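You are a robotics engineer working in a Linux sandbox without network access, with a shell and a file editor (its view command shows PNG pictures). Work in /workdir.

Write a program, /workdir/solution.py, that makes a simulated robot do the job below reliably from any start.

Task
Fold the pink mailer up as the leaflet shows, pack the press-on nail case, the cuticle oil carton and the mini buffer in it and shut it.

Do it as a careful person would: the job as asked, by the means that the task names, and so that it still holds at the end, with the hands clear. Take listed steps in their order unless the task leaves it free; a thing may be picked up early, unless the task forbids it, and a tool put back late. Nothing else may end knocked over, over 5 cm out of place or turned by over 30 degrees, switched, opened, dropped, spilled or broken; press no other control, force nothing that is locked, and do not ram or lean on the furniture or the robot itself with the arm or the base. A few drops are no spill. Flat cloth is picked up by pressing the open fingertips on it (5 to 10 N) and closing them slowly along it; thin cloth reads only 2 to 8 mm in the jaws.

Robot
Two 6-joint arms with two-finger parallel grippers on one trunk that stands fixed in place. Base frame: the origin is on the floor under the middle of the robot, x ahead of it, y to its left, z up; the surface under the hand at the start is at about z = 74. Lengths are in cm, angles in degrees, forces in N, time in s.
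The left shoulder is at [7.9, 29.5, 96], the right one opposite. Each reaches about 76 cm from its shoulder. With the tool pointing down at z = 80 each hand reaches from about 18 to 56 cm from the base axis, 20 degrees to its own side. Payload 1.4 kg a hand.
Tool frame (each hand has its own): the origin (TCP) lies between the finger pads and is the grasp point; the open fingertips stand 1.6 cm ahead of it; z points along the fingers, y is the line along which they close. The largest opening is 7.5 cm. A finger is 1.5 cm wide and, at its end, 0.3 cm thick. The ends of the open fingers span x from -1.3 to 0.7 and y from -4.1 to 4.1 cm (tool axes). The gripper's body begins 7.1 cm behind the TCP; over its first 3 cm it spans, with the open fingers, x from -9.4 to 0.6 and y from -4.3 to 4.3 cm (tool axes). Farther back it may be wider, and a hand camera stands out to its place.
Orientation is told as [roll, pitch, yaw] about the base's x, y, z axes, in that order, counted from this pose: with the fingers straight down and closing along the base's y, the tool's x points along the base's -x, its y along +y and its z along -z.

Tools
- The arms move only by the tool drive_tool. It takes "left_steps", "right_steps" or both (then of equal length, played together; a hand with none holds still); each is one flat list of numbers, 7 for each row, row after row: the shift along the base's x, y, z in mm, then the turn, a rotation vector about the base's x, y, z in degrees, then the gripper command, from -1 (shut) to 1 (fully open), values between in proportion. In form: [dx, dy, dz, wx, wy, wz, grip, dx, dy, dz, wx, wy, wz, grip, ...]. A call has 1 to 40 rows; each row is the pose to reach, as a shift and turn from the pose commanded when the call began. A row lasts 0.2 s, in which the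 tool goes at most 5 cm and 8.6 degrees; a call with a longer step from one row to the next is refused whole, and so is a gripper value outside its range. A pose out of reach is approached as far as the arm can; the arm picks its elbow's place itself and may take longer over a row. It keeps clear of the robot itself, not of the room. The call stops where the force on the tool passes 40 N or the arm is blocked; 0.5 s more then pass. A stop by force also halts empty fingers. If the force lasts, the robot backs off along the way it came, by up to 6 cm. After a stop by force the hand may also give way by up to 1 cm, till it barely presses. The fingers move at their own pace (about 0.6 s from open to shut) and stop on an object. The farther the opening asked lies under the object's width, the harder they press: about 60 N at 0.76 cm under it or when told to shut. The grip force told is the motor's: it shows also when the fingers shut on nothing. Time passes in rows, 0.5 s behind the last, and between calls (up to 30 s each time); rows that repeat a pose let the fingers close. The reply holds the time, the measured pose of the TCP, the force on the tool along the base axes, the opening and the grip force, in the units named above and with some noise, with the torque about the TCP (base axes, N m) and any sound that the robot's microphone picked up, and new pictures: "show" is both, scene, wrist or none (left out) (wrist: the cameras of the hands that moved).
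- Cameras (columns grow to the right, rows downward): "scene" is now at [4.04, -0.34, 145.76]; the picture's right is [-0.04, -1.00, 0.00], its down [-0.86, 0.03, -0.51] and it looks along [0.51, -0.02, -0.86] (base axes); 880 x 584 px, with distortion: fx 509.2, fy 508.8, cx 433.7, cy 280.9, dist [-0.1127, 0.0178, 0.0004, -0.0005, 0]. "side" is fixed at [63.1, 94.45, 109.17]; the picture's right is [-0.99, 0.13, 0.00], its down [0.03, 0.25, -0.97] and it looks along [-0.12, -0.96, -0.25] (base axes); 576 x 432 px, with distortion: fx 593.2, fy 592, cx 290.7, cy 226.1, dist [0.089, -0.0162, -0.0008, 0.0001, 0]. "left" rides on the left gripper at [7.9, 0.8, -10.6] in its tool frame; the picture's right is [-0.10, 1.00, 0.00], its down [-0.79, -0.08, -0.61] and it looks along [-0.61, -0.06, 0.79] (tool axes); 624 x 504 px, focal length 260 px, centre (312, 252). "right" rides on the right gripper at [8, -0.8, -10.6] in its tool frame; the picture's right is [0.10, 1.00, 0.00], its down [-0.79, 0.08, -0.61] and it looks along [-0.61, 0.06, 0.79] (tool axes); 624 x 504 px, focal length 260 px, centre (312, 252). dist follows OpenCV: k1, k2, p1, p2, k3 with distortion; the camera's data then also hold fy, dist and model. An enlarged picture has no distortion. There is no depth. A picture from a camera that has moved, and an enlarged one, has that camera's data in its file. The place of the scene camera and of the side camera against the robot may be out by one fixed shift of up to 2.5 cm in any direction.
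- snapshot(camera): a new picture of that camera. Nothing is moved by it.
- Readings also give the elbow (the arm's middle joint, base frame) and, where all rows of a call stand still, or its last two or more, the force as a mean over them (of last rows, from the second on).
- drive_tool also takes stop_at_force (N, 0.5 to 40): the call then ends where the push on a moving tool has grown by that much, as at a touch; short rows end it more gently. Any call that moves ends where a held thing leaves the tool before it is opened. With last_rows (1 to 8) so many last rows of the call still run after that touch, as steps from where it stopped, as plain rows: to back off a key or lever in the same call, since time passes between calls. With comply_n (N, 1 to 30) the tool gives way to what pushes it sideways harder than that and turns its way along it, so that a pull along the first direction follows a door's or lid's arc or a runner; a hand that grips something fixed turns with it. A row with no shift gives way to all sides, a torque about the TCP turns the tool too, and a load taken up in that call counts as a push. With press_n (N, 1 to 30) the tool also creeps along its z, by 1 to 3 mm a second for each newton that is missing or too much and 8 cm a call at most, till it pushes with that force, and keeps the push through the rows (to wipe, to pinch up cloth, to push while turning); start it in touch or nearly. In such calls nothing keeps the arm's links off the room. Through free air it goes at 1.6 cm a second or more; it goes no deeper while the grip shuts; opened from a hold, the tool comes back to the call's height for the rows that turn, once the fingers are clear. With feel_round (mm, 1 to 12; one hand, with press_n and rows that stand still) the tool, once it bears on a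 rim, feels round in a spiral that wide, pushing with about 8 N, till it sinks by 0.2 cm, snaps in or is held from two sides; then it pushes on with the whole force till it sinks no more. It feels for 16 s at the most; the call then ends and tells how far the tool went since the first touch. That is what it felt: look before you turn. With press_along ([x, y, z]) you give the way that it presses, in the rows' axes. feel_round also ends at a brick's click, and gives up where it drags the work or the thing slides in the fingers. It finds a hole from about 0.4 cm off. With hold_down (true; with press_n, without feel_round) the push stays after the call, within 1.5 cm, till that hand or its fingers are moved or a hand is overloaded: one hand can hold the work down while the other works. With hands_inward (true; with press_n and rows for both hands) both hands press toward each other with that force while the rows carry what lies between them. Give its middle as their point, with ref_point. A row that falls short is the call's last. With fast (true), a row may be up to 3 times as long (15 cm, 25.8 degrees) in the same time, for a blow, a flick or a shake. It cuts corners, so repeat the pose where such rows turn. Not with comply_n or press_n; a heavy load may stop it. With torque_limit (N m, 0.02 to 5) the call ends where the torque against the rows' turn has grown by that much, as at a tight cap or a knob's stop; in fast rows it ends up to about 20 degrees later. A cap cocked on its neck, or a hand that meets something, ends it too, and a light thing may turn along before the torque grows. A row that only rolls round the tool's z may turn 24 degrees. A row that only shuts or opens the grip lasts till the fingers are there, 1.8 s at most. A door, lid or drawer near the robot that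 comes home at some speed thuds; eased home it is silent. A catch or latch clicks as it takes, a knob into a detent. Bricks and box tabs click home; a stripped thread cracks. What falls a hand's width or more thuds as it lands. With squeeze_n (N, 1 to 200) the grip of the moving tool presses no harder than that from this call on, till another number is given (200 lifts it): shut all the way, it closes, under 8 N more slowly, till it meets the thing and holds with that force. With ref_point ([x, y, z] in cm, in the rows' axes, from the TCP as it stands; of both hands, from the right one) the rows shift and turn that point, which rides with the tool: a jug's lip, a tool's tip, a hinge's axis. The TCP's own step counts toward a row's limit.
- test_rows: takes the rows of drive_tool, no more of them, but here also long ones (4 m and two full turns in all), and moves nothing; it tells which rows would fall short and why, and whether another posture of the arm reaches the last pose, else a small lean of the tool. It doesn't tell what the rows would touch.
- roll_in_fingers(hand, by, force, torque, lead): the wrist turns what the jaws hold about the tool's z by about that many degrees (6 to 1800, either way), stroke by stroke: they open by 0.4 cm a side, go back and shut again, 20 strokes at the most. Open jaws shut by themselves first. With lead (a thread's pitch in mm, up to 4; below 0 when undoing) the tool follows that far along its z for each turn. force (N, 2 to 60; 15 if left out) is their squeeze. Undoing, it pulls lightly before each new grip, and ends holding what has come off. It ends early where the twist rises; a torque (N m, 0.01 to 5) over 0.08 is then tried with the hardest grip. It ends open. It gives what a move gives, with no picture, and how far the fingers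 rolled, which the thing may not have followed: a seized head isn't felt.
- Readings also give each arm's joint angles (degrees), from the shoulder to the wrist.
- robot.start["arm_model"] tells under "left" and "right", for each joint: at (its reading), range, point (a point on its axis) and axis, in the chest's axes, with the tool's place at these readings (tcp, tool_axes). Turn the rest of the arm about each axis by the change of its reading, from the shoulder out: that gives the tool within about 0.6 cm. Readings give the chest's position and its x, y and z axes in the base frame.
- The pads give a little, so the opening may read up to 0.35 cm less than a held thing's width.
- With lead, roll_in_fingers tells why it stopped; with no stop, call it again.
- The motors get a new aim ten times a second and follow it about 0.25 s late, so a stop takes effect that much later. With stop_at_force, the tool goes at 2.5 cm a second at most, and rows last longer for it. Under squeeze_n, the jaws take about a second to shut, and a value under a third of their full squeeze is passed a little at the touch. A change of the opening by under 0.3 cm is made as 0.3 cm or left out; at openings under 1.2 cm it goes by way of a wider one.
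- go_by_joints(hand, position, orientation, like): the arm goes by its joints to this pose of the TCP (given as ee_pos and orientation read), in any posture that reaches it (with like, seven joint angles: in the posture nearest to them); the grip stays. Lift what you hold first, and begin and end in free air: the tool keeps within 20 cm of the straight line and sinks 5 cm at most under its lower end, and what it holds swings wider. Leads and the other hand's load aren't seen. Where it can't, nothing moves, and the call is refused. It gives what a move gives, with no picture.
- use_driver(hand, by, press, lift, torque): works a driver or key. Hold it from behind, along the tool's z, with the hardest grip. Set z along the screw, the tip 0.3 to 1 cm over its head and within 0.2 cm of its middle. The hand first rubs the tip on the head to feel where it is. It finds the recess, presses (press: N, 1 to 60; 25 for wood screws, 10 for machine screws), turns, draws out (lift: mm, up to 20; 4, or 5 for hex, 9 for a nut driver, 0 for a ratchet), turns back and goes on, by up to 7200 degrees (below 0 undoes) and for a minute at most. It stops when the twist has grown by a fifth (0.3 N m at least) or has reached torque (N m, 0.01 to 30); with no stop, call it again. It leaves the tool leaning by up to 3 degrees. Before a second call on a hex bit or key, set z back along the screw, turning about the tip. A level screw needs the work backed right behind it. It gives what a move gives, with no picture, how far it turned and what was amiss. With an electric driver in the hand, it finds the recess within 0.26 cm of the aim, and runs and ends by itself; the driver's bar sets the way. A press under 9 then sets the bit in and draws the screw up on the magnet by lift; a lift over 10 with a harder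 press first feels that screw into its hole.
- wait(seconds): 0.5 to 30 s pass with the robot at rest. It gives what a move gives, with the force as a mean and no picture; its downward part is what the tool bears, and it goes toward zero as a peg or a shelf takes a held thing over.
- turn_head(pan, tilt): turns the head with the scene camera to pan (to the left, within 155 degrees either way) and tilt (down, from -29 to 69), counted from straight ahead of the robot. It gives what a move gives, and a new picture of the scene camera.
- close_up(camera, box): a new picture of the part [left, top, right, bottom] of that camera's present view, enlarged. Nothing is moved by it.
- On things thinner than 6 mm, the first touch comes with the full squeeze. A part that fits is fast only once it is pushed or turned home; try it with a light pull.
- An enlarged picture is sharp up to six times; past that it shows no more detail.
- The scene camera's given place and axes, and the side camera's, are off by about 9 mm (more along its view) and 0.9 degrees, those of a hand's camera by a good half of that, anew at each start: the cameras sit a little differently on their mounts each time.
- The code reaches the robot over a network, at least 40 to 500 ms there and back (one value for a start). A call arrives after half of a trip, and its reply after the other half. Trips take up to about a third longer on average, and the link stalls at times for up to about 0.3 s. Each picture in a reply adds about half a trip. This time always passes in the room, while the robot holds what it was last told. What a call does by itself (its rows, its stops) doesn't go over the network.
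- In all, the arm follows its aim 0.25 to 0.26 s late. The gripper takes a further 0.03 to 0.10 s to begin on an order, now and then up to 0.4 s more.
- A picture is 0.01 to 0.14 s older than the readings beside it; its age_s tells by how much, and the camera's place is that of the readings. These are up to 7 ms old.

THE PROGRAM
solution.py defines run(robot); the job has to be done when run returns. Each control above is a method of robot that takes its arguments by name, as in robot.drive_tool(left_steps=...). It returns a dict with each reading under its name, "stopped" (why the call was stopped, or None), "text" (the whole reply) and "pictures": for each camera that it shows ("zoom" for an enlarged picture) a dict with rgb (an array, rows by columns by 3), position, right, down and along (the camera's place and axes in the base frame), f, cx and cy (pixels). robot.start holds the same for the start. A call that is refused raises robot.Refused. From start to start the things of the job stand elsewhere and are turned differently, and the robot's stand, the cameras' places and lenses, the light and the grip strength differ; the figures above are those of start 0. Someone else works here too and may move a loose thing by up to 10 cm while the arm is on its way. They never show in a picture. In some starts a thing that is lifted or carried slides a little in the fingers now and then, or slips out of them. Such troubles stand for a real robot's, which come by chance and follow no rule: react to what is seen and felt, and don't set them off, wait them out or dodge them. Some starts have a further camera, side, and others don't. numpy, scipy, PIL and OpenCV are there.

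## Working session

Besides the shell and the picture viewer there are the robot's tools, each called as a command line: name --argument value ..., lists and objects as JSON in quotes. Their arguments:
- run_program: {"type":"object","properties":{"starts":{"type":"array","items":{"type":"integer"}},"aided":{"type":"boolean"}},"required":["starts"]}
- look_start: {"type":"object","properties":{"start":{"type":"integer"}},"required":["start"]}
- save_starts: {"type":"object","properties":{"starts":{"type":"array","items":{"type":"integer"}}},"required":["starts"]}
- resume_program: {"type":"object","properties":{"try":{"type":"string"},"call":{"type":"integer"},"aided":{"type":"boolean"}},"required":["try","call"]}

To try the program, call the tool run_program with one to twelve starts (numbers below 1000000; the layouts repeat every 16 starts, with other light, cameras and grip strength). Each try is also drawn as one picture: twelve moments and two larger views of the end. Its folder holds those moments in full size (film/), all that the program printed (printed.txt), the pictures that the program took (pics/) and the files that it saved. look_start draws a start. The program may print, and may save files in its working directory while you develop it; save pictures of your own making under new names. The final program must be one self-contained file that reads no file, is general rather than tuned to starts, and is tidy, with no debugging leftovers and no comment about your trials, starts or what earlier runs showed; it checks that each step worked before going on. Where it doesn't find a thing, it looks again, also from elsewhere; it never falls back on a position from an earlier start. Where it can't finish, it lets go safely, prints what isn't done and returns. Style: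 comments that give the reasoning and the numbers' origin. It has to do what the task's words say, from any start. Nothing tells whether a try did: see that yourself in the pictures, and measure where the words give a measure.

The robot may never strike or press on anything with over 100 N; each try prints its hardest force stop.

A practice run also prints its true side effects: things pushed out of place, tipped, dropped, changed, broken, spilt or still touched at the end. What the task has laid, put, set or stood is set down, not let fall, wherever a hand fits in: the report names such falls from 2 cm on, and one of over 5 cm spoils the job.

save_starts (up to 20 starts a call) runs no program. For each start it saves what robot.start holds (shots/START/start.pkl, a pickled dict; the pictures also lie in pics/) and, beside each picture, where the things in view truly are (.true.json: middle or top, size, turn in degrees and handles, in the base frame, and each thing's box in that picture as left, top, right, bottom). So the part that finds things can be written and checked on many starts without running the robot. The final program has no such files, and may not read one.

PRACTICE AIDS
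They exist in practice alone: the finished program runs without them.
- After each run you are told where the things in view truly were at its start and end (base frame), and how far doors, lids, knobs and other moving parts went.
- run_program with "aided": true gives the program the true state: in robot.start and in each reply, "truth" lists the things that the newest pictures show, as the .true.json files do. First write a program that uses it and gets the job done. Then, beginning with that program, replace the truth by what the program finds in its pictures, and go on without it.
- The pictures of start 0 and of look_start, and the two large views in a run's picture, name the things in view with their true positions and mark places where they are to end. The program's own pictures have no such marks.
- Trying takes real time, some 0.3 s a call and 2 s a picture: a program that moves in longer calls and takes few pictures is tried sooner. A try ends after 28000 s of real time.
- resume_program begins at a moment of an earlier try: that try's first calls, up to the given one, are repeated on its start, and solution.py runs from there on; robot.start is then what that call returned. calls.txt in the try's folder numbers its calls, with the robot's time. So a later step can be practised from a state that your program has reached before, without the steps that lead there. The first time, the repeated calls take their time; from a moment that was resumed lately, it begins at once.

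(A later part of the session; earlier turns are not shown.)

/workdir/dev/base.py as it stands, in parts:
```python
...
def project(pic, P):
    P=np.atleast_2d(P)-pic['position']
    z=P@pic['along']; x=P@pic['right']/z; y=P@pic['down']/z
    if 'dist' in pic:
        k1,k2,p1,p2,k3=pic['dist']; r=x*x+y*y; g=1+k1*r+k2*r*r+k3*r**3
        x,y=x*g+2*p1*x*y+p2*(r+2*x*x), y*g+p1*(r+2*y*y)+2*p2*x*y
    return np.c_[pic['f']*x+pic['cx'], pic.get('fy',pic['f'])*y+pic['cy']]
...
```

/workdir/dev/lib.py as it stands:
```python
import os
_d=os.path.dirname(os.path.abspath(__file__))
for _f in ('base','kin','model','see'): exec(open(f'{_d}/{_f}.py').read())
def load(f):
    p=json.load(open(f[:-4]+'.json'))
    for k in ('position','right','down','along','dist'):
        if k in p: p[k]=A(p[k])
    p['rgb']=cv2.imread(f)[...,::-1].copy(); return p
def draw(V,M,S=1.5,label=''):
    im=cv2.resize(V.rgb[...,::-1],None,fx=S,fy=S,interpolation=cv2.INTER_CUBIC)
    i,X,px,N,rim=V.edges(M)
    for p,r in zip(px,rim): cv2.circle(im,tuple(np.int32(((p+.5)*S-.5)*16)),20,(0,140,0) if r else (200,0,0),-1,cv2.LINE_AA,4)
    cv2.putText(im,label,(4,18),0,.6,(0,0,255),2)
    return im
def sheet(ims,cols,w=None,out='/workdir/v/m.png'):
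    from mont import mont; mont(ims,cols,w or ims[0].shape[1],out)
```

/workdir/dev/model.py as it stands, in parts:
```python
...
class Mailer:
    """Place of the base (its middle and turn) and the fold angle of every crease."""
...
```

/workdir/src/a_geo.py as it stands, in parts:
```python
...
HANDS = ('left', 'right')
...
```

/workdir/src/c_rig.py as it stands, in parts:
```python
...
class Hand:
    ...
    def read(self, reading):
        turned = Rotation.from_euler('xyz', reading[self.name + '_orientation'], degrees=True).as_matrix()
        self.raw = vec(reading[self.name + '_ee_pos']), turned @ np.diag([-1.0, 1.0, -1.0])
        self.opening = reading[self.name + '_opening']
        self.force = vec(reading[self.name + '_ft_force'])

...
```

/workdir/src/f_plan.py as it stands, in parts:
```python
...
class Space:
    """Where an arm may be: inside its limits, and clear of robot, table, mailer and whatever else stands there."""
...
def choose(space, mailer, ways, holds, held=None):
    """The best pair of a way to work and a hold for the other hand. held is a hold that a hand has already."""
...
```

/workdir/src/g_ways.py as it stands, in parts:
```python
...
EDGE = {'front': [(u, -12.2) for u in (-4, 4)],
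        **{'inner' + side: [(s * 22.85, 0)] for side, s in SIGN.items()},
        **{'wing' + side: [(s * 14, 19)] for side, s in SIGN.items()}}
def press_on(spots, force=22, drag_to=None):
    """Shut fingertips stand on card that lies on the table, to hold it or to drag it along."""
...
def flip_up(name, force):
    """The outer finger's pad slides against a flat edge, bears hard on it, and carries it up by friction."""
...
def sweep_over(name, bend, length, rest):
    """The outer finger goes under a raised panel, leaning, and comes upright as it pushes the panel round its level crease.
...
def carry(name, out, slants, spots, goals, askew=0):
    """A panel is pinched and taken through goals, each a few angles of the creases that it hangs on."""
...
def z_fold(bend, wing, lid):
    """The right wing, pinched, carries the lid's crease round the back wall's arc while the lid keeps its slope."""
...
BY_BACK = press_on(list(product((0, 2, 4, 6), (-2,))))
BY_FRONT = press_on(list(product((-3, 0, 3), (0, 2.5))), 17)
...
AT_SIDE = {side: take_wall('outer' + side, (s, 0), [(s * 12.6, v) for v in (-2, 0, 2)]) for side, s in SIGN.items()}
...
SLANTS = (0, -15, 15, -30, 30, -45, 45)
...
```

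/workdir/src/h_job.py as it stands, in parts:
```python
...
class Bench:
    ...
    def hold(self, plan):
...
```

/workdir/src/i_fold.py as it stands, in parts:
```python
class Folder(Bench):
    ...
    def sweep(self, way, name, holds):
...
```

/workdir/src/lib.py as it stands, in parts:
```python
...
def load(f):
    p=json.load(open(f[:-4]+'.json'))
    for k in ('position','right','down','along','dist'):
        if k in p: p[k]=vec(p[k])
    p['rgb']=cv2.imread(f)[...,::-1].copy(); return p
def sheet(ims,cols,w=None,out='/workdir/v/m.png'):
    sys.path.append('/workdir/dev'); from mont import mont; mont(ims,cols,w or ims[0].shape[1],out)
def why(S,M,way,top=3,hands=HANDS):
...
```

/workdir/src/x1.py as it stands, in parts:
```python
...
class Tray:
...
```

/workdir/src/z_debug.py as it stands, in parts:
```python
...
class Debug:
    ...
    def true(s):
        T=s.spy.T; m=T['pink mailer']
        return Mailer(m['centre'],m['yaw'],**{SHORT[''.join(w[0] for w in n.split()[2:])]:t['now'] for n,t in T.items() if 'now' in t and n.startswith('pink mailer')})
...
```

```bash
cd /workdir/src; cat i_fold.py z_debug.py lib.py t.py x1.py x2.py e.py sub.py
```

```text
class Folder(Bench):
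    """Bending the creases."""

    def bent(self, **bends):
        self.mailer = self.mailer.but(**{name: np.sign(a) * springs_back_to(abs(a)) for name, a in bends.items()})

    def drag(self, goal):
        plan = self.prepare([press_on(list(product((-5, 0, 5), (-3, 3, 9))), 12, goal)], [])
        self.look(plan.hand)
        steps = plan.steps(self.mailer)
        self.touch_down(plan.hand, *steps[1:3])
        self.rig.move(plan.hand, steps[3:], stride=1.5)
        self.note('dragged', plan.hand)
        self.held, self.mailer = plan, steps[-1].mailer
        self.let_go()
        self.look(plan.hand)

    def flip(self, name, holds, force=9):
        plan = self.prepare([flip_up(name, force)], holds)
        rig, side, out = self.rig, plan.hand, self.mailer.crease(name)[1]
        self.look(side)
        rig.move(side, plan.steps(self.mailer)[1:2])
        self.look(side)
        steps = plan.steps(self.mailer)
        rig.settle(side, steps[1], tries=1)
        rig.go(OTHER[side], push=-20 * UP + 0.5 * force * out)
        rig.move(side, steps[2:], stride=0.35)
        self.note('up', side, OTHER[side])
        rig.move(side, [Step(steps[-1].p + 4 * out), Step(steps[0].p + out + 2 * UP)])
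        rig.go(OTHER[side], push=-20 * UP)
        self.bent(**{name: 50})
        self.look(side, **{name: 15})

    def beside_edge(self, plan):
        """Stand a finger on the table, or at the height of a raised edge, just outside that edge."""
        steps = plan.steps(self.mailer)
        self.rig.move(plan.hand, [steps[0], Step(steps[1].p + 0.8 * UP)])
        self.rig.move(plan.hand, steps[1:2], stride=0.35)
        if steps[1].push.any():
            self.feel_table(plan.hand)
            self.rig.move(plan.hand, [Step(steps[1].p + 0.1 * UP)])
        return steps

    def get_under(self, way, holds):
        """One hand rocks the mailer back, the other puts a finger under a flat panel, and the first holds the base."""
        rig, plan = self.rig, self.plan([way], holds)
        side, other, start = plan.hand, plan.hold.hand, plan.steps(self.mailer)[2]
        rock = alone(self.space, self.mailer, rock_back(), other, body(side, start.p, start.R, WIDE)[:2], plan.hold.steps(self.mailer)[0].R)
        print('   rock', rock.room, rock.way.spot[rock.i])
        self.let_go()
        self.park(side)
        self.approach(rock)
        self.look(other, back=5, lid=8)
        self.approach(plan)
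        self.look(side)
        steps, rocking = self.beside_edge(plan), rock.steps(self.mailer)
        rig.move(other, rocking[1:], stride=0.5)
        rig.settle(other, rocking[-1])
        self.note('rocked', side, other)
        rig.move(side, steps[2:3], stride=0.7)
        rig.settle(side, steps[2])
        self.note('in', side, other)
        rig.move(other, rocking[1::-1], stride=0.7)
        self.note('down', side, other)
        self.hold(plan.hold)
        self.note('held', side, other)
        self.mark('held')
        return plan, steps

    def sweep(self, way, name, holds):
        rig = self.rig
        if self.mailer.angle[name] > 5:
            plan = self.prepare([way], holds)
            self.look(plan.hand, **{name: 8})
            steps = self.beside_edge(plan)
        else:
            plan, steps = self.get_under(way, holds)
        side = plan.hand
        rig.go(OTHER[side], push=-17 * UP + 4 * self.mailer.crease(name)[1])
        rig.move(side, steps[2:3], stride=0.35, rest=2)
        self.note('under', side)
        rig.follow(side, steps[2:])
        self.note('swept', side)
        self.bent(**{name: steps[-1].mailer.angle[name]})
        # Back the way it came, until the panel has stopped following.
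        back = [Step(step.p, step.R) for step in steps[-2:1:-1] if step.mailer.angle[name] > self.mailer.angle[name] - 15]
        rig.move(side, back + [Step(back[-1].p + 4 * self.mailer.across(name)[0])])
        self.look(side, **{name: 12})

    def back_wall(self, bend):
        plan = self.prepare([z_fold(bend, wing, lid) for wing in (80, 65) for lid in (35, 50)], [BY_BACK])
        rig, side = self.rig, plan.hand
        self.look(side, wingR=8)
        steps = plan.steps(self.mailer)
        rig.move(side, steps[:2])
        rig.settle(side, steps[1])
        rig.go(side, jaws=0)
        self.note('pinched', side)
        self.mark('pinched')
        # From here on the path is that of the spot and the turn at which the jaws did close.
        (p, R), (Q, t) = self.hands[side].pose, self.mailer.frame('wingR')
        turn, spot = Q.T @ R, ((p + TIP * R[:, 2] - t) @ Q)[:2]
        steps = list(plan.way.steps(self.mailer, turn, spot))[2:]
        rig.go(OTHER[side], push=-21 * UP + 5 * self.mailer.v)
        for step in steps[1:-1]:
            rig.move(side, [step], stride=0.8)
            self.trace(side, step, 0, 0)
        rig.follow(side, steps[-2:])
        self.note('carried', side, OTHER[side])
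        self.bent(back=bend, lid=steps[-1].mailer.angle['lid'])
        p, R = pinch(self.mailer, 'wingR', turn, spot)
        rig.move(side, [steps[-2]._replace(push=ZERO), Step(p, R)], stride=1.5)
        rig.go(side, jaws=3.5)
        rig.go(side, p - 6 * R[:, 2])
        self.look(side, back=8, lid=12, wingR=10)

    def grip(self, plan, name):
        """Close on a panel. Gives the rest of the plan's steps for the spot and the turn at which the jaws did close."""
        rig, side, steps = self.rig, plan.hand, plan.steps(self.mailer)
        rig.move(side, steps[:2])
        rig.settle(side, steps[1])
        rig.go(side, jaws=0)
        self.note('pinched', side)
        (p, R), (Q, t) = self.hands[side].pose, steps[2].mailer.frame(name)
        return list(plan.way.steps(self.mailer, Q.T @ R, ((p + TIP * R[:, 2] - t) @ Q)[:2]))[2:]

    def swing(self, name, bend, holds):
        plan = self.prepare([swing_in(name, bend)], holds)
        rig, side, wall = self.rig, plan.hand, PANELS[name][0]
        self.look(side, **{name: 8, wall: 4})
        steps = plan.steps(self.mailer)
        rig.move(side, steps[:2], stride=1.5)
        rig.follow(side, steps[1:], pace=1.8, most=2)
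        self.note('swung', side)
        self.bent(**{name: bend})
        back = [Step(step.p) for step in steps[-2:1:-1] if step.mailer.angle[name] > self.mailer.angle[name] - 30]
        rig.move(side, back + [Step(back[-1].p + 5 * UP)], stride=1.5)
        self.look(side, **{name: 12, wall: 4})


    def side_wall(self, side, holds):
        plan = self.prepare([roll_over(side)], holds)
        rig, name, other = self.rig, plan.hand, self.hands[OTHER[plan.hand]]
        self.look(name)
        steps = plan.steps(self.mailer)
        rig.move(name, steps[:2], stride=1.2)
        (p, R), Q, pivot = other.aim, rot(-SIGN[side] * self.mailer.v, 8), self.mailer.at(-SIGN[side] * 9.82, 0)
        rig.go(other.name, pivot + Q @ (p - pivot), Q @ R, push=-5 * UP, stride=1)
        self.note('lifted', name, other.name)
        rig.move(name, steps[2:3], stride=0.7)
        rig.settle(name, steps[2])
        rig.go(other.name, p, R, push=-10 * UP, stride=0.7)
        self.note('under', name, other.name)
        rig.follow(name, steps[2:7], pace=2)
        self.look(name, **{n + side: 8 for n in ('outer', 'top', 'inner')})
        rig.follow(name, steps[6:-1], pace=2, most=3)
        self.note('over', name, other.name)
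        self.mark('over')
        rig.move(name, steps[-1:], stride=0.4)
        rig.settle(name, steps[-1])
        rig.go(name, jaws=0, rest=3)
        self.note('squeezed', name, other.name)
        rig.go(name, squeeze_n=10, rest=2)
        rig.go(name, push=-14 * UP, stride=1)
        rig.move(name, steps[-1:], squeeze_n=200, rest=2)
        rig.go(name, steps[-1].p - 7 * steps[-1].R[:, 2])
        self.look(name, **{n + side: 8 for n in ('outer', 'top', 'inner')})


    def place(self, goal):
        plan = self.plan([take_wall('front', (0, -1), AT_FRONT.spot[:4], goal)], [])
        self.let_go()
        self.park(OTHER[plan.hand])
        self.hold(plan)
        self.let_go()
        self.look(plan.hand)


    def press_tabs(self, side):
        plan = self.prepare([press_top(side, 14, (0, 15))], [])
        self.look(plan.hand)
        steps = plan.steps(self.mailer)
        self.rig.move(plan.hand, steps[1:2])
        self.rig.settle(plan.hand, steps[1], within=0.12)
        self.touch_down(plan.hand, *steps[1:3])
        self.note('pressed', plan.hand)
        self.rig.move(plan.hand, steps[1::-1])

    def fold(self, way, name, holds):
        plan = self.prepare([way], holds)
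        rig, side = self.rig, plan.hand
        self.look(side, **{'lid': 8, name: 8})
        steps = self.grip(plan, name)
        for step in steps[1:]:
            rig.move(side, [step], stride=1.2)
            self.note('', side)
        rig.go(side, jaws=4.5, rest=2)
        rig.go(side, steps[-1].p - 6 * steps[-1].R[:, 2])
        self.mailer = steps[-1].mailer
        self.look(side, **{'lid': 8, name: 8})


    def hem(self, side, holds):
        plan, name = self.prepare([hem(side)], holds), 'wing' + side
        rig, hand = self.rig, plan.hand
        self.look(hand, **{'lid': 8, name: 8})
        steps = plan.steps(self.mailer)
        rig.move(hand, steps[:2])
        rig.settle(hand, steps[1])
        rig.follow(hand, steps[1:-3], pace=1.5, most=3)
        rig.go(hand, jaws=0, rest=3)
        self.note('squeezed', hand)
        # The wing springs up between the fingers and would wedge in jaws that are not wide open.
        rig.move(hand, steps[-2:-1], stride=0.8, rest=2)
        rig.move(hand, steps[-1:])
        self.look(hand, **{'lid': 8, name: 8})

    def shut(self):
        plan = self.prepare([tuck_in()], list(ON_TOP.values()))
        rig, hand = self.rig, plan.hand
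        self.look(hand, lid=8, tuck=8)
        self.mark('over')
        steps = plan.steps(self.mailer)
        rig.move(hand, steps[:2], stride=1)
        rig.follow(hand, steps[1:], pace=1.8, most=2.5)
        self.note('tucked', hand)
        self.mark('tucked')


import pickle, time
np.set_printoptions(precision=1, suppress=True, linewidth=200)
RESUME=None
SHORT={'fw':'front','bw':'back','lfe':'fearL','rfe':'fearR','lbe':'bearL','rbe':'bearR','low':'outerL','row':'outerR','lwt':'topL','rwt':'topR','liw':'innerL','riw':'innerR','l':'lid','llw':'wingL','rlw':'wingR','tf':'tuck'}
class Spy:
    def __init__(s,robot):
        s._r=robot; s.n=0; s.T={}; s.start=robot.start; s.Refused=robot.Refused; s.take(robot.start)
    def take(s,r):
        for t in r.get('truth',[]): s.T[t['name']]=t
    def __getattr__(s,k):
        f=getattr(s._r,k)
        def call(**kw):
            s.n+=1; r=f(**kw); s.take(r)
            ex=' / '.join(l for l in r['text'].split('\n') if not l.startswith(('t:','left_','right_','chest','head pan','left joints allow','right joints allow','picture','truth','stops so far')) and l.strip())
            if ex and k!='snapshot' and not ('press_n' in kw and len(ex)<0): print('   >>',s.n,ex[:230])
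            return r
        return call
def holds_table():
    return {**{k:v for k,v in globals().items() if isinstance(v,Way)},**{k+n:w for k,v in globals().items() if isinstance(v,dict) for n,w in v.items() if isinstance(w,Way)}}
class Debug:
    TRUTH=True; PICS=True
    def __init__(s,robot):
        st=pickle.loads(RESUME) if RESUME else None
        if st: robot.start.update({k:v for k,v in st['reply'].items() if k not in robot.start})
        s.spy=Spy(robot); super().__init__(s.spy); s.log={}; s.old={}; s.t0=time.time(); s.rig.trace=s.trace
        if st:
            s.spy.n=st['n']; s.spy.T={**st['T'],**s.spy.T}
            for h in HANDS: s.hands[h].__dict__.update(st['hands'][h])
            s.mailer=Mailer(*st['mailer'][:2],**st['mailer'][2]); s.old=dict(s.mailer.angle)
            if st['held']: s.held=Plan(holds_table().get(st['held'][0]) or take_wall('front',(0,1),[(0,0)]),*st['held'][1:],None,1,0)
            for k,v in st.get('more',{}).items(): setattr(s,k,v)
            s.space.things=[globals()[c].__new__(globals()[c]) for c,d in st.get('things',[])]
            for t,(c,d) in zip(s.space.things,st.get('things',[])): t.__dict__.update(d)
    def true(s):
        T=s.spy.T; m=T['pink mailer']
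        return Mailer(m['centre'],m['yaw'],**{SHORT[''.join(w[0] for w in n.split()[2:])]:t['now'] for n,t in T.items() if 'now' in t and n.startswith('pink mailer')})
    def mark(s,tag=''):
        M=s.mailer; names={id(v):k for k,v in holds_table().items()}
        s.log[s.spy.n]=pickle.dumps(dict(n=s.spy.n,T=s.spy.T,hands={h:dict(s.hands[h].__dict__) for h in HANDS},mailer=(M.centre,M.yaw,M.angle),
            held=s.held and (names.get(id(s.held.way)),s.held.i,s.held.hand),things=[(type(t).__name__,t.__dict__) for t in s.space.things],
            more={k:v for k,v in s.__dict__.items() if isinstance(v,(int,float,str,np.ndarray)) and k not in ('t0','TRACE')},
            reply={h+k:v for h in HANDS for k,v in (('_ee_pos',s.hands[h].raw[0]),('_orientation',(0,0,0)),('_opening',0),('_ft_force',(0,0,0)))}))
        pickle.dump(s.log,open('state.pkl','wb')); print(f'== MARK {s.spy.n} {tag} ({time.time()-s.t0:.0f}s)')
    def changes(s):
        M=s.true(); d={k:round(v) for k,v in M.angle.items() if abs(v-s.old.get(k,0))>1.5}; s.old.update(d); t=s.spy.T['pink mailer']['tilt']
        return f"{M.centre[:2]}{M.yaw:.0f}{f' TILT {t}' if t else ''} "+' '.join(f'{k}={v}' for k,v in d.items())
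    def note(s,tag,*hs):
        if s.PICS: s.rig.picture('scene')
        M=s.true()
        print(' ',s.spy.n,tag,s.changes(),*[f"{h[0]}{M.local(s.tip(h))} o{s.hands[h].opening} F{(s.hands[h].force@M.R).round()}" for h in hs])
    TRACE=False
    def trace(s,name,step,lag,extra):
        if not s.TRACE: return
        s.rig.picture(name); H=s.hands[name]; T=s.true(); k=[k for k in PANELS if abs(step.mailer.angle[k]-s.mailer.angle[k])>1 or abs(T.angle[k]-s.mailer.angle[k])>8]
        t=s.spy.T['pink mailer']['tilt']; print('   ',*[f'{n[:2]}{step.mailer.angle[n]:.0f}/{T.angle[n]:.0f}' for n in k],f'T{t}' if t else '',f'l{lag:.1f} F'+','.join(f'{v:.0f}' for v in H.force@T.R))
    def tip(s,h):
        p,R=s.hands[h].pose; return p+fingertip(R,s.hands[h].opening,-UP)
    def draw(s,view,M):
        im=view.rgb[...,::-1].copy(); im[view.blind>0]//=2
        i,X,px,N,rim=view.edges(M)
        for p,r in zip(px,rim): cv2.circle(im,tuple(np.int32(p*16)),16,(0,140,0) if r else (200,0,0),-1,cv2.LINE_AA,4)
        cv2.imwrite(f'fit{s.spy.n:03d}.jpg',im)
    def look(s,name,**creases):
        if not s.TRUTH: return super().look(name,**creases)
        hand,view=s.hands[name],s.hand_view(name); s.mailer=s.true()
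        M,found,left=fit(view,s.mailer,turn=2.5,shift=.6,**creases); s.draw(view,M)
        hand.shift,hand.turn=hand.shift+view.shift,view.turn@hand.turn
        if creases or found<.6: print(f'  {s.spy.n} look {name[0]} q{found:.2f} fix{hand.shift}{rotvec(hand.turn).round()}',*[f'{k}~{M.angle[k]:.0f}' for k in creases],s.changes())
        return found
    def travel(s,name,p,R,jaws,touching=()):
        room=s.space.route(name,s.hands[name].aim,(p,R),min(jaws,s.hands[name].jaws),s.mailer,s.balls(OTHER[name]),touching)[1]
        if room<0.8: print(f'  {s.spy.n} route {name} room {room:.1f}')
        return super().travel(name,p,R,jaws,touching)
    def plan(s,ways,holds):
        plan=super().plan(ways,holds); M=s.mailer
        def say(pl):
            R=M.R.T@pl.steps(M)[-1].R; return f'{pl.hand} spot{pl.way.spot[pl.i]} z{R[:,2]} x{R[:,0]}'
        print(f'  {s.spy.n} PLAN room {plan.room:.1f}',say(plan),'| hold',plan.hold and say(plan.hold)); return plan
import glob as _g, json, os, sys, time, pickle
for _f in sorted(_g.glob('/workdir/src/[a-p]_*.py')): exec(compile(open(_f).read(), _f, 'exec'))
np.set_printoptions(precision=2, suppress=True, linewidth=200)
def load(f):
    p=json.load(open(f[:-4]+'.json'))
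    for k in ('position','right','down','along','dist'):
        if k in p: p[k]=vec(p[k])
    p['rgb']=cv2.imread(f)[...,::-1].copy(); return p
def sheet(ims,cols,w=None,out='/workdir/v/m.png'):
    sys.path.append('/workdir/dev'); from mont import mont; mont(ims,cols,w or ims[0].shape[1],out)
def why(S,M,way,top=3,hands=HANDS):
    steps=list(way.steps(M,way.turn,way.spot))
    for h in hands:
        rows=[]
        for i in range(len(way.turn)):
            c={}
            for k,st in enumerate(steps):
                X,r,m=body(h,st.p[i],st.R[i],st.jaws); q=ik(h,st.p[i],st.R[i])[0]; lim=np.minimum(q-RANGES[:,0],RANGES[:,1]-q)
                d={('J%d'%(lim.argmin()+1) if lim.min()<=m+1e-6 else 'reach'):((m-3)/5,'')}
                off=np.maximum(CHEST[0]-X,X-CHEST[1])
                G={'chest':norm(np.maximum(off,0))+np.minimum(off.max(-1),0),'table':X[:,2]-TABLE+AT_WORK*('table' in way.touching)}
                G.update({'thing%d'%n:t.gap(X) for n,t in enumerate(S.things)})
                G.update({n:(st.mailer.gap(n,X)+AT_WORK*(n in way.touching)-r)*WORTH+r for n in PANELS if st.mailer.outline(n)[:,2].max()>TABLE+.5})
                for n,g in G.items(): b=(g-r).argmin(); d[n]=((g-r)[b],str(BALLS[b,:3].round()).replace('. ',' ') if b<len(BALLS) else 'arm')
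                for n,(v,b) in d.items():
                    if n not in c or v<c[n][0]: c[n]=(v,k,b)
            w=sorted(c.items(),key=lambda e:e[1][0])[:3]; rows.append((w[0][1][0],i,w))
        for v,i,w in sorted(rows,key=lambda e:-e[0])[:top]:
            R=M.R.T@steps[1].R[i]; print('  ',h[0],i,'z',R[:,2].round(1),'x',R[:,0].round(1),way.spot[i],*[f'{n} {a:.1f}@{k}{b}' for n,(a,k,b) in w])
from lib import *
exec(open('x1.py').read().split('\n',1)[1])
st=pickle.loads(pickle.load(open('../runs/090_start3/state.pkl','rb'))[680]); M0=Mailer(*st['mailer'][:2],**st['mailer'][2]); S=Space(); S.things=[Tray()]
S.skew={h:st['hands'][h]['turn'] for h in HANDS}
for M in (M0,M0.moved((42,-12),-100)):
 for g in ([{'lid':-55,'tuck':128},{'lid':22,'tuck':55}],):
  w=carry('tuck',(0,1),SLANTS,[(u,25.6) for u in (-4,0,4)],g,0)
  p=choose(S,M,[w],[AT_FRONT,*AT_SIDE.values()]); print(p and (p.room,p.hand,p.hold.way.touching)); why(S,M,w,2)
class Job(Debug,Folder): pass
class Tray:
    def gap(s,X):
        off=np.maximum(vec(41,8,60)-X,X-vec(58,31,76.2)); return norm(np.maximum(off,0))+np.minimum(off.max(-1),0)
def run(robot):
    j=Job(robot); rig=j.rig; j.space.things=[Tray()]
    j.hem('L',[AT_FRONT]); j.mark('hemL')
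    j.TRACE=True
    if j.mailer.angle['wingL']>70: j.shut()
class Job(Debug,Folder): pass
MID=press_on(list(product((-3,0,3),(-2,0,2))))
def trial(j,name,side,turn,spot,jaws,F,L,roll=0):
    rig=j.rig; H=j.hands[side]; M=j.mailer; R=M.R@turn; out=M.crease(name)[1]; ax=np.cross(UP,out)
    e=M.on(name,spot)*(1,1,0)+TABLE*UP; line=[name]
    def at(a):
        Q=rot(ax,roll*a)@R; return e+L*(sin(a)*UP-(1-cos(a))*out)+corner_drop(Q)-fingertip(Q,jaws,out)+out*(0 if jaws else .3),Q
    p=at(0)[0]
    def say(tag):
        q,Q=H.pose; t=q+fingertip(Q,jaws,out)-corner_drop(Q)-e; a=j.true().angle[name]
        line.append(f"{tag}: w{a:.0f} d{t@out+L*(1-cos(a)):.1f},{t[2]-L*sin(a):.2f} L{np.degrees(np.arcsin(-Q[:,2]@out)):.0f} F{H.force@out:.0f},{H.force[2]:.0f}")
    rig.move(side,[Step(p+out+2*UP,R,jaws),Step(p+out+.8*UP)],rest=2); j.look(side)
    rig.go(OTHER[side],push=-19*UP+5*out)
    rig.move(side,[Step(p+out,R,push=-4*UP),Step(p,R,push=-4*UP-F*out)],stride=.4); say('in')
    for a in (16,22,28,34,42,50,58):
        rig.go(side,*at(a),push=-F*out,stride=1,show='wrist'); say(a)
        if a>22 and j.true().angle[name]<a*.2: break
    rig.go(side,p+5*UP+1*out); print(' | '.join(line)); j.note('end',OTHER[side])
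def run(robot):
    j=Job(robot)
    trial(j,'front','left',turns((0,-1),(2,),(0,),(180,))[0][0],vec(-5,-12.2),0,12,6.3)
    j.mark('front')
    j.sweep(sweep_over('bearR',125,5.6,3.8),'bearR',[MID]) if 0 else 0
    if j.true().angle['front']>5:
        j.mailer=j.true(); j.sweep(sweep_over('front',160,19,4.7),'front',[ON_BASE])
from sub import *
sub('g_ways.py',"(5.6, 0.3, 0, 172))","(5.6, 0.3, 0, 172), (6, 2.7, WIDE, 96), (12, 2.7, WIDE, 96))")
sub('g_ways.py',"(u < 9 and jaws > 0)","(u < 9 and 0 < jaws < WIDE)")
sub('i_fold.py',"""steps[1:-1], pace=1.5, most=3)
""","""steps[1:-3], pace=1.5, most=3)
""")
sub('i_fold.py',"""        rig.move(hand, [step._replace(jaws=5) for step in steps[-2::-1]], stride=0.7)
""","""        # The wing springs up between the fingers and would wedge in jaws that are not wide open.
        rig.move(hand, steps[-2:-1], stride=0.8, rest=2)
        rig.move(hand, steps[-1:])
""")
def sub(f,a,b):
    s=open(f).read(); assert s.count(a)==1,(f,a,s.count(a)); open(f,'w').write(s.replace(a,b))
def cut(f,a,z,b):
    s=open(f).read(); i=s.index(a); k=s.index(z,i+1) if z else len(s); open(f,'w').write(s[:i]+b+s[k:])
```

```bash
cd /workdir/src; ls ../runs | tail -20; cat > t.py <<'E'
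from lib import *
exec(open('x1.py').read().split('\n',1)[1])
st=pickle.loads(pickle.load(open('../runs/085_start3/state.pkl','rb'))[566]); M0=Mailer(*st['mailer'][:2],**st['mailer'][2]); S=Space(); S.things=[Tray()]
print(st['held'],M0.centre,M0.yaw,{k:round(v) for k,v in M0.angle.items()})
S.skew={h:st['hands'][h]['turn'] for h in HANDS}
for M in (M0,):
 for g in ([{'lid':-55,'tuck':128},{'lid':22,'tuck':55}],[{'lid':-70,'tuck':128},{'lid':22,'tuck':45}],[{'lid':-70,'tuck':128},{'lid':0,'tuck':55}]):
  w=carry('tuck',(0,1),SLANTS,[(u,25.6) for u in (-4,0,4)],g,25)
  p=choose(S,M,[w],[AT_SIDE['L']]); print(p and (p.room,p.hand,p.hold.way.touching)); why(S,M,w,2)
E
python3 t.py
```

```text
071_start3
072_start3
073_start3
074_start3
075_start3
076_start3
077_start3
078_start3
079_start3
080_start3
081_start3
082_start3
083_start3
084_start3
085_start3
086_start3
087_start3
088_start3
089_start3
090_start3
('AT_SIDER', np.int64(21), 'right') [40.9 -7.9 74. ] -95.0 {'base': 0, 'front': 89, 'back': 91, 'lid': -26, 'tuck': 0, 'fearR': 90, 'bearR': 90, 'wingR': 63, 'outerR': 90, 'topR': 92, 'innerR': 88, 'fearL': 90, 'bearL': 90, 'wingL': 59, 'outerL': 90, 'topL': 87, 'innerL': 92}
None
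   l 39 z [ 0.7 -0.  -0.7] x [0.7 0.  0.7] [-4.  25.6] wingL -1.4@5[-3  1 -4.] J6 0.4@1 lid 1.7@5[-4  1 -2.]
   l 40 z [ 0.7 -0.  -0.7] x [0.7 0.  0.7] [ 0.  25.6] wingL -1.8@5[ -4   0 -10.] J6 -0.7@1 lid -0.5@5[-6  1 -5.]
   r 34 z [-0.7 -0.  -0.7] x [ 0.7 -0.  -0.7] [ 0.  25.6] J4 -0.1@8 tuck 0.6@3[-0 -1 -5.] wingR 1.9@5[  5   0 -12.]
   r 18 z [-0.5 -0.  -0.9] x [-0.9  0.   0.5] [-4.  25.6] tuck -0.3@2[-5  1 -4.] J6 0.4@1 wingR 0.4@5[-8 -3 -8.]
None
   l 39 z [ 0.7 -0.  -0.7] x [0.7 0.  0.7] [-4.  25.6] wingL -1.4@5[-3  1 -4.] J6 0.4@1 lid 1.7@5[-4  1 -2.]
   l 40 z [ 0.7 -0.  -0.7] x [0.7 0.  0.7] [ 0.  25.6] wingL -1.8@5[ -4   0 -10.] J6 -0.7@1 lid -0.5@5[-6  1 -5.]
   r 34 z [-0.7 -0.  -0.7] x [ 0.7 -0.  -0.7] [ 0.  25.6] tuck 0.6@6[-0 -1 -5.] wingR 1.9@5[  5   0 -12.] J3 2.2@8
   r 35 z [-0.7 -0.  -0.7] x [ 0.7 -0.  -0.7] [ 4.  25.6] wingR -0.0@5[-1  3 -8.] J3 1.2@8 tuck 2.0@6[-0 -1 -5.]
(np.float64(-0.152001737846075), 'right', ('outerL', 'topL', 'innerL', 'fearL', 'bearL'))
   l 39 z [ 0.7 -0.  -0.7] x [0.7 0.  0.7] [-4.  25.6] wingL -1.4@5[-3  1 -4.] J6 0.4@1 lid 1.7@5[-4  1 -2.]
   l 40 z [ 0.7 -0.  -0.7] x [0.7 0.  0.7] [ 0.  25.6] wingL -1.8@5[ -4   0 -10.] J6 -0.7@1 lid -0.5@5[-6  1 -5.]
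   r 34 z [-0.7 -0.  -0.7] x [ 0.7 -0.  -0.7] [ 0.  25.6] tuck 0.6@4[-0 -1 -5.] wingR 1.9@5[  5   0 -12.] lid 3.0@5[0 0 1.]
   r 35 z [-0.7 -0.  -0.7] x [ 0.7 -0.  -0.7] [ 4.  25.6] wingR -0.0@5[-1  3 -8.] tuck 2.0@4[-0 -1 -5.] J4 2.1@0
```

```bash
cd /workdir
ls shots/0 shots/0/pics; python3 - <<'E'
import json,glob
for s in (0,3):
    d=json.load(open(glob.glob(f'shots/{s}/pics/*scene.true.json')[0]))
    print(type(d), d.keys() if isinstance(d,dict) else '')
    for t in (d if isinstance(d,list) else d['things']):
        if 'now' not in t: print(t)
E
```

```text
shots/0:
pics
start.pkl

shots/0/pics:
000_left.json
000_left.png
000_left.true.json
000_right.json
000_right.png
000_right.true.json
000_scene.json
000_scene.png
000_scene.true.json
000_side.json
000_side.png
000_side.true.json
<class 'dict'> dict_keys(['time_s', 'things'])
{'name': 'pink mailer', 'centre': [41.5, -4.1, 74.1], 'size': [19.6, 11.8, 0.3], 'yaw': -126.0, 'tilt': 0, 'foot_top_z': [74.0, 74.3], 'box': [391, 289, 533, 372]}
{'name': 'press-on nail case', 'centre': [64.2, 26.6, 75.2], 'size': [8.5, 5.2, 1.6], 'yaw': 96.0, 'tilt': 0, 'foot_top_z': [74.4, 76.0], 'box': [284, 189, 310, 219]}
{'name': 'pink mailer inside', 'top': [41.8, -4.4, 74.3], 'size': [15.2, 9.1], 'yaw': -126.0}
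{'name': 'cuticle oil carton', 'centre': [71.4, 27.3, 75.2], 'size': [11.0, 1.8, 1.7], 'yaw': 96.0, 'tilt': 0, 'foot_top_z': [74.4, 76.1], 'box': [256, 166, 316, 185]}
{'name': 'mini buffer', 'centre': [77.0, 27.8, 75.2], 'size': [7.5, 2.4, 1.6], 'yaw': 96.0, 'tilt': 0, 'foot_top_z': [74.4, 76.0], 'box': [267, 146, 306, 165]}
<class 'dict'> dict_keys(['time_s', 'things'])
{'name': 'pink mailer', 'centre': [39.0, -27.4, 74.1], 'size': [19.6, 11.8, 0.3], 'yaw': -127.0, 'tilt': 0, 'foot_top_z': [74.0, 74.3], 'box': [497, 306, 618, 393]}
{'name': 'press-on nail case', 'centre': [49.9, 13.0, 75.2], 'size': [8.5, 5.2, 1.6], 'yaw': -179.0, 'tilt': 0, 'foot_top_z': [74.4, 76.0], 'box': [326, 278, 356, 320]}
{'name': 'pink mailer inside', 'top': [39.3, -27.7, 74.3], 'size': [15.2, 9.1], 'yaw': -127.0}
{'name': 'cuticle oil carton', 'centre': [49.8, 20.2, 75.2], 'size': [11.0, 1.8, 1.7], 'yaw': -179.0, 'tilt': 0, 'foot_top_z': [74.4, 76.1], 'box': [296, 275, 313, 328]}
{'name': 'mini buffer', 'centre': [49.7, 25.8, 75.2], 'size': [7.5, 2.4, 1.6], 'yaw': -179.0, 'tilt': 0, 'foot_top_z': [74.4, 76.0], 'box': [266, 285, 285, 322]}
```

```bash
cd /workdir/src; ls ../runs | head -3; ls ../v ../dev | head -80; cat > t.py <<'E'
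from lib import *
ims=[]
xs=np.arange(95,10,-.25); ys=np.arange(50,-70,-.25)
G=np.stack([*np.meshgrid(xs,ys,indexing='ij'),np.full((len(xs),len(ys)),74.)],-1)
for s in range(16):
    p=load(f'../shots/{s}/pics/000_scene.png'); px=project(p,G.reshape(-1,3)).reshape(len(xs),len(ys),2)
    im=cv2.remap(p['rgb'][...,::-1],np.float32(px),None,cv2.INTER_LINEAR)
    for x in range(20,95,10):
        for y in range(-60,50,10): cv2.circle(im,(int((50-y)*4),int((95-x)*4)),3 if (x,y)==(40,0) else 1,(255,0,0),-1)
    cv2.putText(im,str(s),(5,25),0,.9,(0,0,255),2); ims.append(im)
sheet(ims,4)
E
python3 t.py
```

```text
002_start4
003_start4
004_start4
../dev:
base.py
e1.py
e2.py
e3.py
e4.py
e5.py
e6.py
e7.py
e8.py
fl.py
kin.py
lib.py
mk.sh
model.py
mont.py
prim.py
rect.py
see.py
t.py
top.py

../v:
all0.png
all1.png
leaf.png
m.png
rect.png
```

View /workdir/v/m.png

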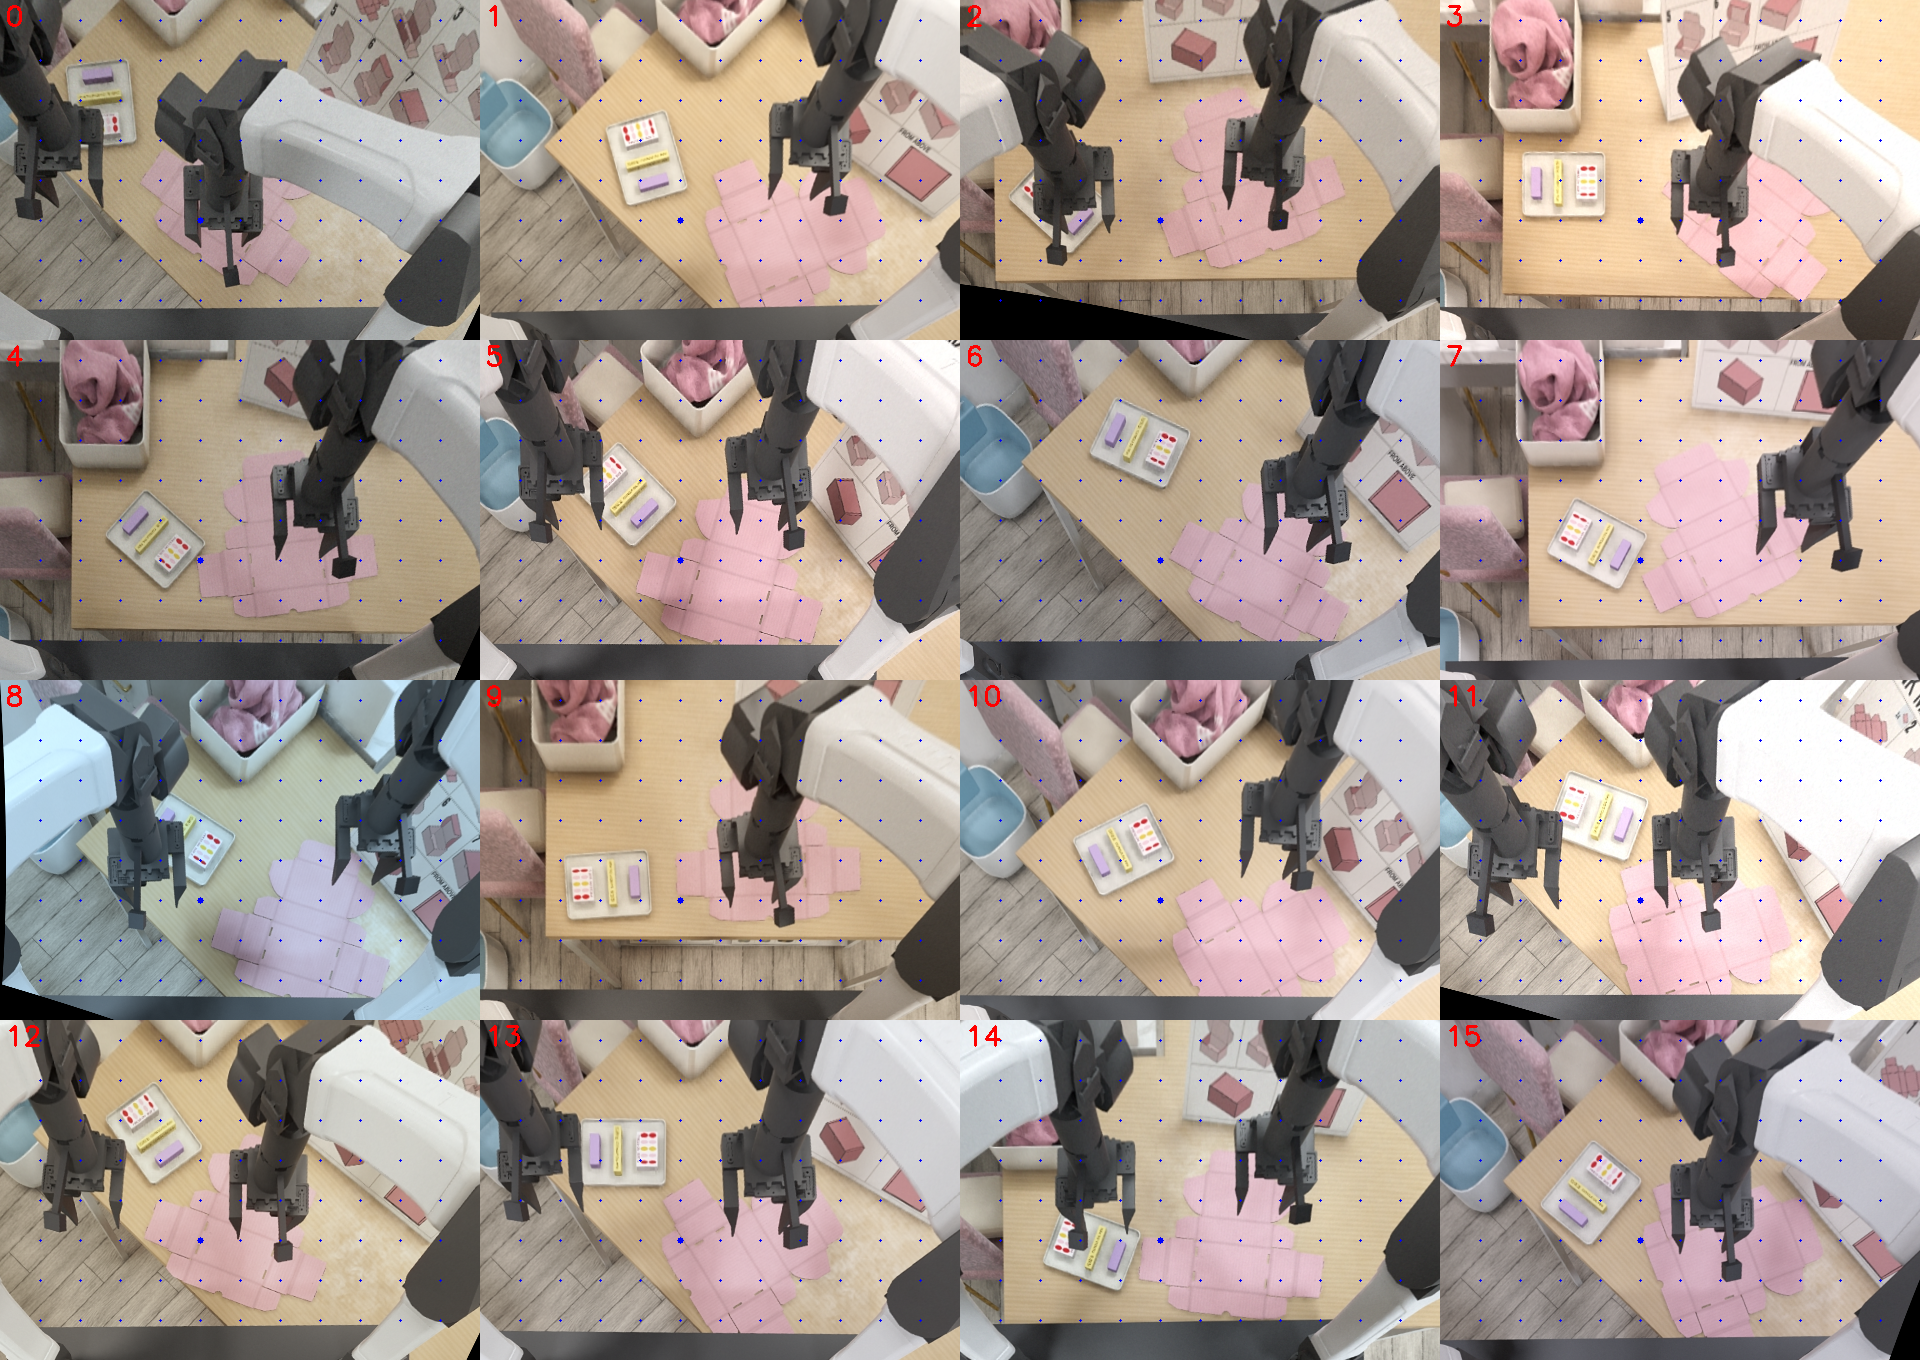

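```bash
cd /workdir/src; cat > fmap.py <<'E'
from lib import *
from multiprocessing import Pool
def cell(a):
    op,x,y,yaw=a; ang,ways,holds=OPS[op]
    p=choose(Space(),Mailer((x,y),yaw,**ang),ways,holds)
    return '  .  ' if not p or p.room<0 else f'{p.hand[0]}{p.room:.1f} '
def show(ops,xs,ys,yaws):
    global OPS; OPS=ops
    with Pool(2) as P:
        for op in ops:
            t=time.time(); keys=[(op,x,y,w) for x in xs for w in yaws for y in ys]; r=dict(zip(keys,P.map(cell,keys)))
            print(op,f'{(time.time()-t)/len(keys)*2:.2f}s  y',ys,'yaws',yaws)
            for x in xs: print(' ',x,' | '.join(''.join(r[op,x,y,w] for y in ys) for w in yaws))
E
cat > t.py <<'E'
from fmap import *
EDGE['tuck']=[(u,29.3) for u in (-3,0,3)]
LID=press_on(list(product((-6,-3,0,3,6), (10, 15, 19))))
show({'flipR':({},[flip_up('wingR',12)],[LID]),'sweepR':({'wingR':25},[sweep_over('wingR',165,10.6,25)],[LID]),
 'flipL':({'wingR':90},[flip_up('wingL',12)],[LID]),'sweepL':({'wingR':90,'wingL':25},[sweep_over('wingL',165,10.6,25)],[LID]),
 'sweepT':({'tuck':25},[sweep_over('tuck',130,16,25)],[LID]),
 'z':({'wingR':90,'wingL':90},[z_fold(140,95,l) for l in (35,50)],[BY_BACK]),
 'front':({'wingR':90,'wingL':90,'back':75,'lid':-55},[sweep_over('front',150,19,0)],[BY_FRONT])},(38,33,28,24),(-4,-12,-20,-28),(-70,-90,-110,-130,-150))
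E
OMP_NUM_THREADS=1 OPENBLAS_NUM_THREADS=1 python3 t.py
```

```text
flipR 0.15s  y (-4, -12, -20, -28) yaws (-70, -90, -110, -130, -150)
  38 r2.5 r2.5 r2.5 r2.5  | r2.5 r2.5 r2.5 r1.5  | r2.4 r2.5 r2.5   .   | r2.5 r2.5   .    .   | r2.5 r2.5   .    .  
  33 r2.5 r2.5 r2.5 r2.5  | r2.5 r2.5 r2.5 r2.5  | r2.5 r2.5 r2.5 r0.6  | r2.5 r2.5 r2.5   .   | r2.5 r2.5 r0.9   .  
  28 r2.5 r2.5 r2.5 r2.5  | r2.5 r2.5 r2.5 r2.5  | r2.5 r2.5 r2.5 r2.5  | r2.5 r2.5 r2.2   .   | r2.5 r2.5 r2.5   .  
  24 r2.5 r2.5 r2.5 r2.5  | r2.5 r2.5 r2.5 r2.5  | r2.5 r2.5 r2.5 r2.5  | r2.5 r2.5 r2.5 r0.9  | r2.5 r2.5 r2.5   .  
sweepR 0.15s  y (-4, -12, -20, -28) yaws (-70, -90, -110, -130, -150)
  38 r2.5 r2.5 r2.5 r2.5  | r2.5 r2.5 r2.5 r1.5  | r2.5 r2.5 r2.5   .   | r2.5 r2.5   .    .   | r2.5 r2.5   .    .  
  33 r2.5 r2.5 r2.5 r2.5  | r2.5 r2.5 r2.5 r2.5  | r2.5 r2.5 r2.5 r0.6  | r2.5 r2.5 r2.4   .   | r2.5 r2.5 r0.8   .  
  28 r2.5 r2.5 r2.5 r2.5  | r2.5 r2.5 r2.5 r2.5  | r2.5 r2.5 r2.5 r2.5  | r2.5 r2.5 r2.5   .   | r2.4 r2.4 r2.5   .  
  24 r2.5 r2.5 r2.5 r2.5  | r2.5 r2.5 r2.5 r2.5  | r2.5 r2.5 r2.4 r2.5  | r2.5 r2.5 r2.4 r0.9  | r1.3 r1.3 r1.0   .  
flipL 0.33s  y (-4, -12, -20, -28) yaws (-70, -90, -110, -130, -150)
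  38 l2.5 l2.3 l1.5   .   | l2.3 l1.6   .    .   | l2.4   .    .    .   |   .    .    .    .   |   .  r0.2   .    .  
  33 l2.5 l2.5 l2.2   .   | l2.5 l2.0   .    .   | l2.3 r1.2   .    .   | l0.6 r0.1   .    .   | r1.9 r2.5   .    .  
  28 l2.5 l2.5 l2.5 l1.5  | l2.5 l2.2 l1.1   .   | l2.5 l1.9   .    .   | l1.7 r1.6 r1.2   .   | r2.5 r2.5 r1.7   .  
  24 l2.5 l2.5 l2.4 l2.5  | l2.5 l2.5 l1.0 r0.1  | l2.5 l2.0 l1.1 r1.6  | l2.2 r2.2 r1.8 r0.9  | r2.5 r2.5 r2.5   .  
sweepL 0.34s  y (-4, -12, -20, -28) yaws (-70, -90, -110, -130, -150)
  38 l2.5 l2.5 l2.4   .   | l2.4 l2.4   .    .   | l2.3   .    .    .   |   .    .    .    .   |   .    .    .    .  
  33 l2.5 l2.5 l2.5   .   | l2.5 l2.5 l1.1   .   | l2.5 l0.7   .    .   |   .    .    .    .   |   .    .    .    .  
  28 l2.5 l2.5 l2.5 l1.4  | l2.5 l2.5 l2.5   .   | l2.5 l2.5   .    .   | l1.6   .    .    .   |   .    .    .    .  
  24 l2.5 l2.5 l2.5 l2.5  | l2.5 l2.5 l2.5   .   | l2.5 l2.5 l0.9   .   | l2.1 l2.5   .    .   |   .    .  r0.6   .  
sweepT 0.11s  y (-4, -12, -20, -28) yaws (-70, -90, -110, -130, -150)
  38   .    .    .    .   |   .    .    .    .   |   .    .    .    .   | r0.5   .    .    .   | r2.5 r2.5   .    .  
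  33   .    .    .    .   |   .    .    .    .   |   .    .    .    .   | r2.5 r2.5 r1.0   .   | r2.5 r2.5 r0.9   .  
  28   .    .    .    .   |   .    .    .    .   | r0.5 r0.9   .    .   | r2.5 r2.5 r2.2   .   | r2.5 r2.5 r2.5   .  
  24 l2.4 l2.5   .    .   |   .    .    .    .   | r2.4 r2.2 r0.6   .   | r2.5 r2.5 r2.5 r0.9  | r2.5 r2.5 r2.5   .  
z 0.22s  y (-4, -12, -20, -28) yaws (-70, -90, -110, -130, -150)
  38 r1.7 r1.2 r1.0   .   | r0.4 r0.4 r1.0 r0.3  | r1.0 r1.5 r1.5 r0.4  | r1.2 r0.7 r1.5 r0.8  | r1.6 r1.5 r1.8 r1.3 
  33 r1.2 r1.2 r0.7 r0.7  | r0.4 r1.4 r1.0 r1.2  | r0.8 r1.5 r1.9 r0.4  | r1.9 r1.9 r1.9 r0.8  | r1.8 r1.8 r1.9 r1.9 
  28 r0.4 r0.9   .    .   | r0.9 r1.5 r1.2   .   | r1.5 r1.9 r1.5 r0.7  | r1.6 r1.9 r1.9 r1.9  | r1.6 r1.8 r1.8 r1.9 
  24   .    .    .    .   |   .  r1.0 r1.5 r0.1  | r1.0 r1.4 r1.4 r1.4  | r1.0 r1.5 r1.5 r0.6  | r1.2 r1.6 r1.9 r1.9 
front 0.35s  y (-4, -12, -20, -28) yaws (-70, -90, -110, -130, -150)
  38 r0.8 r0.8 r1.2   .   | l0.2 l0.2 l0.2 r0.1  | l1.4 l0.6 l0.2   .   | l1.4 l1.4 l1.4   .   | l1.4 l1.4   .    .  
  33   .    .  r0.8 r0.7  |   .    .    .    .   | l0.1   .    .    .   | l0.8 l0.9 l0.8   .   | l1.2 l0.6 l0.7   .  
  28   .    .    .    .   |   .    .    .    .   |   .    .    .    .   | l0.1 l0.1 l0.1 l0.1  |   .    .    .    .  
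  24   .    .    .    .   |   .    .    .    .   |   .    .    .    .   |   .    .    .    .   |   .  l0.1   .    .  
```

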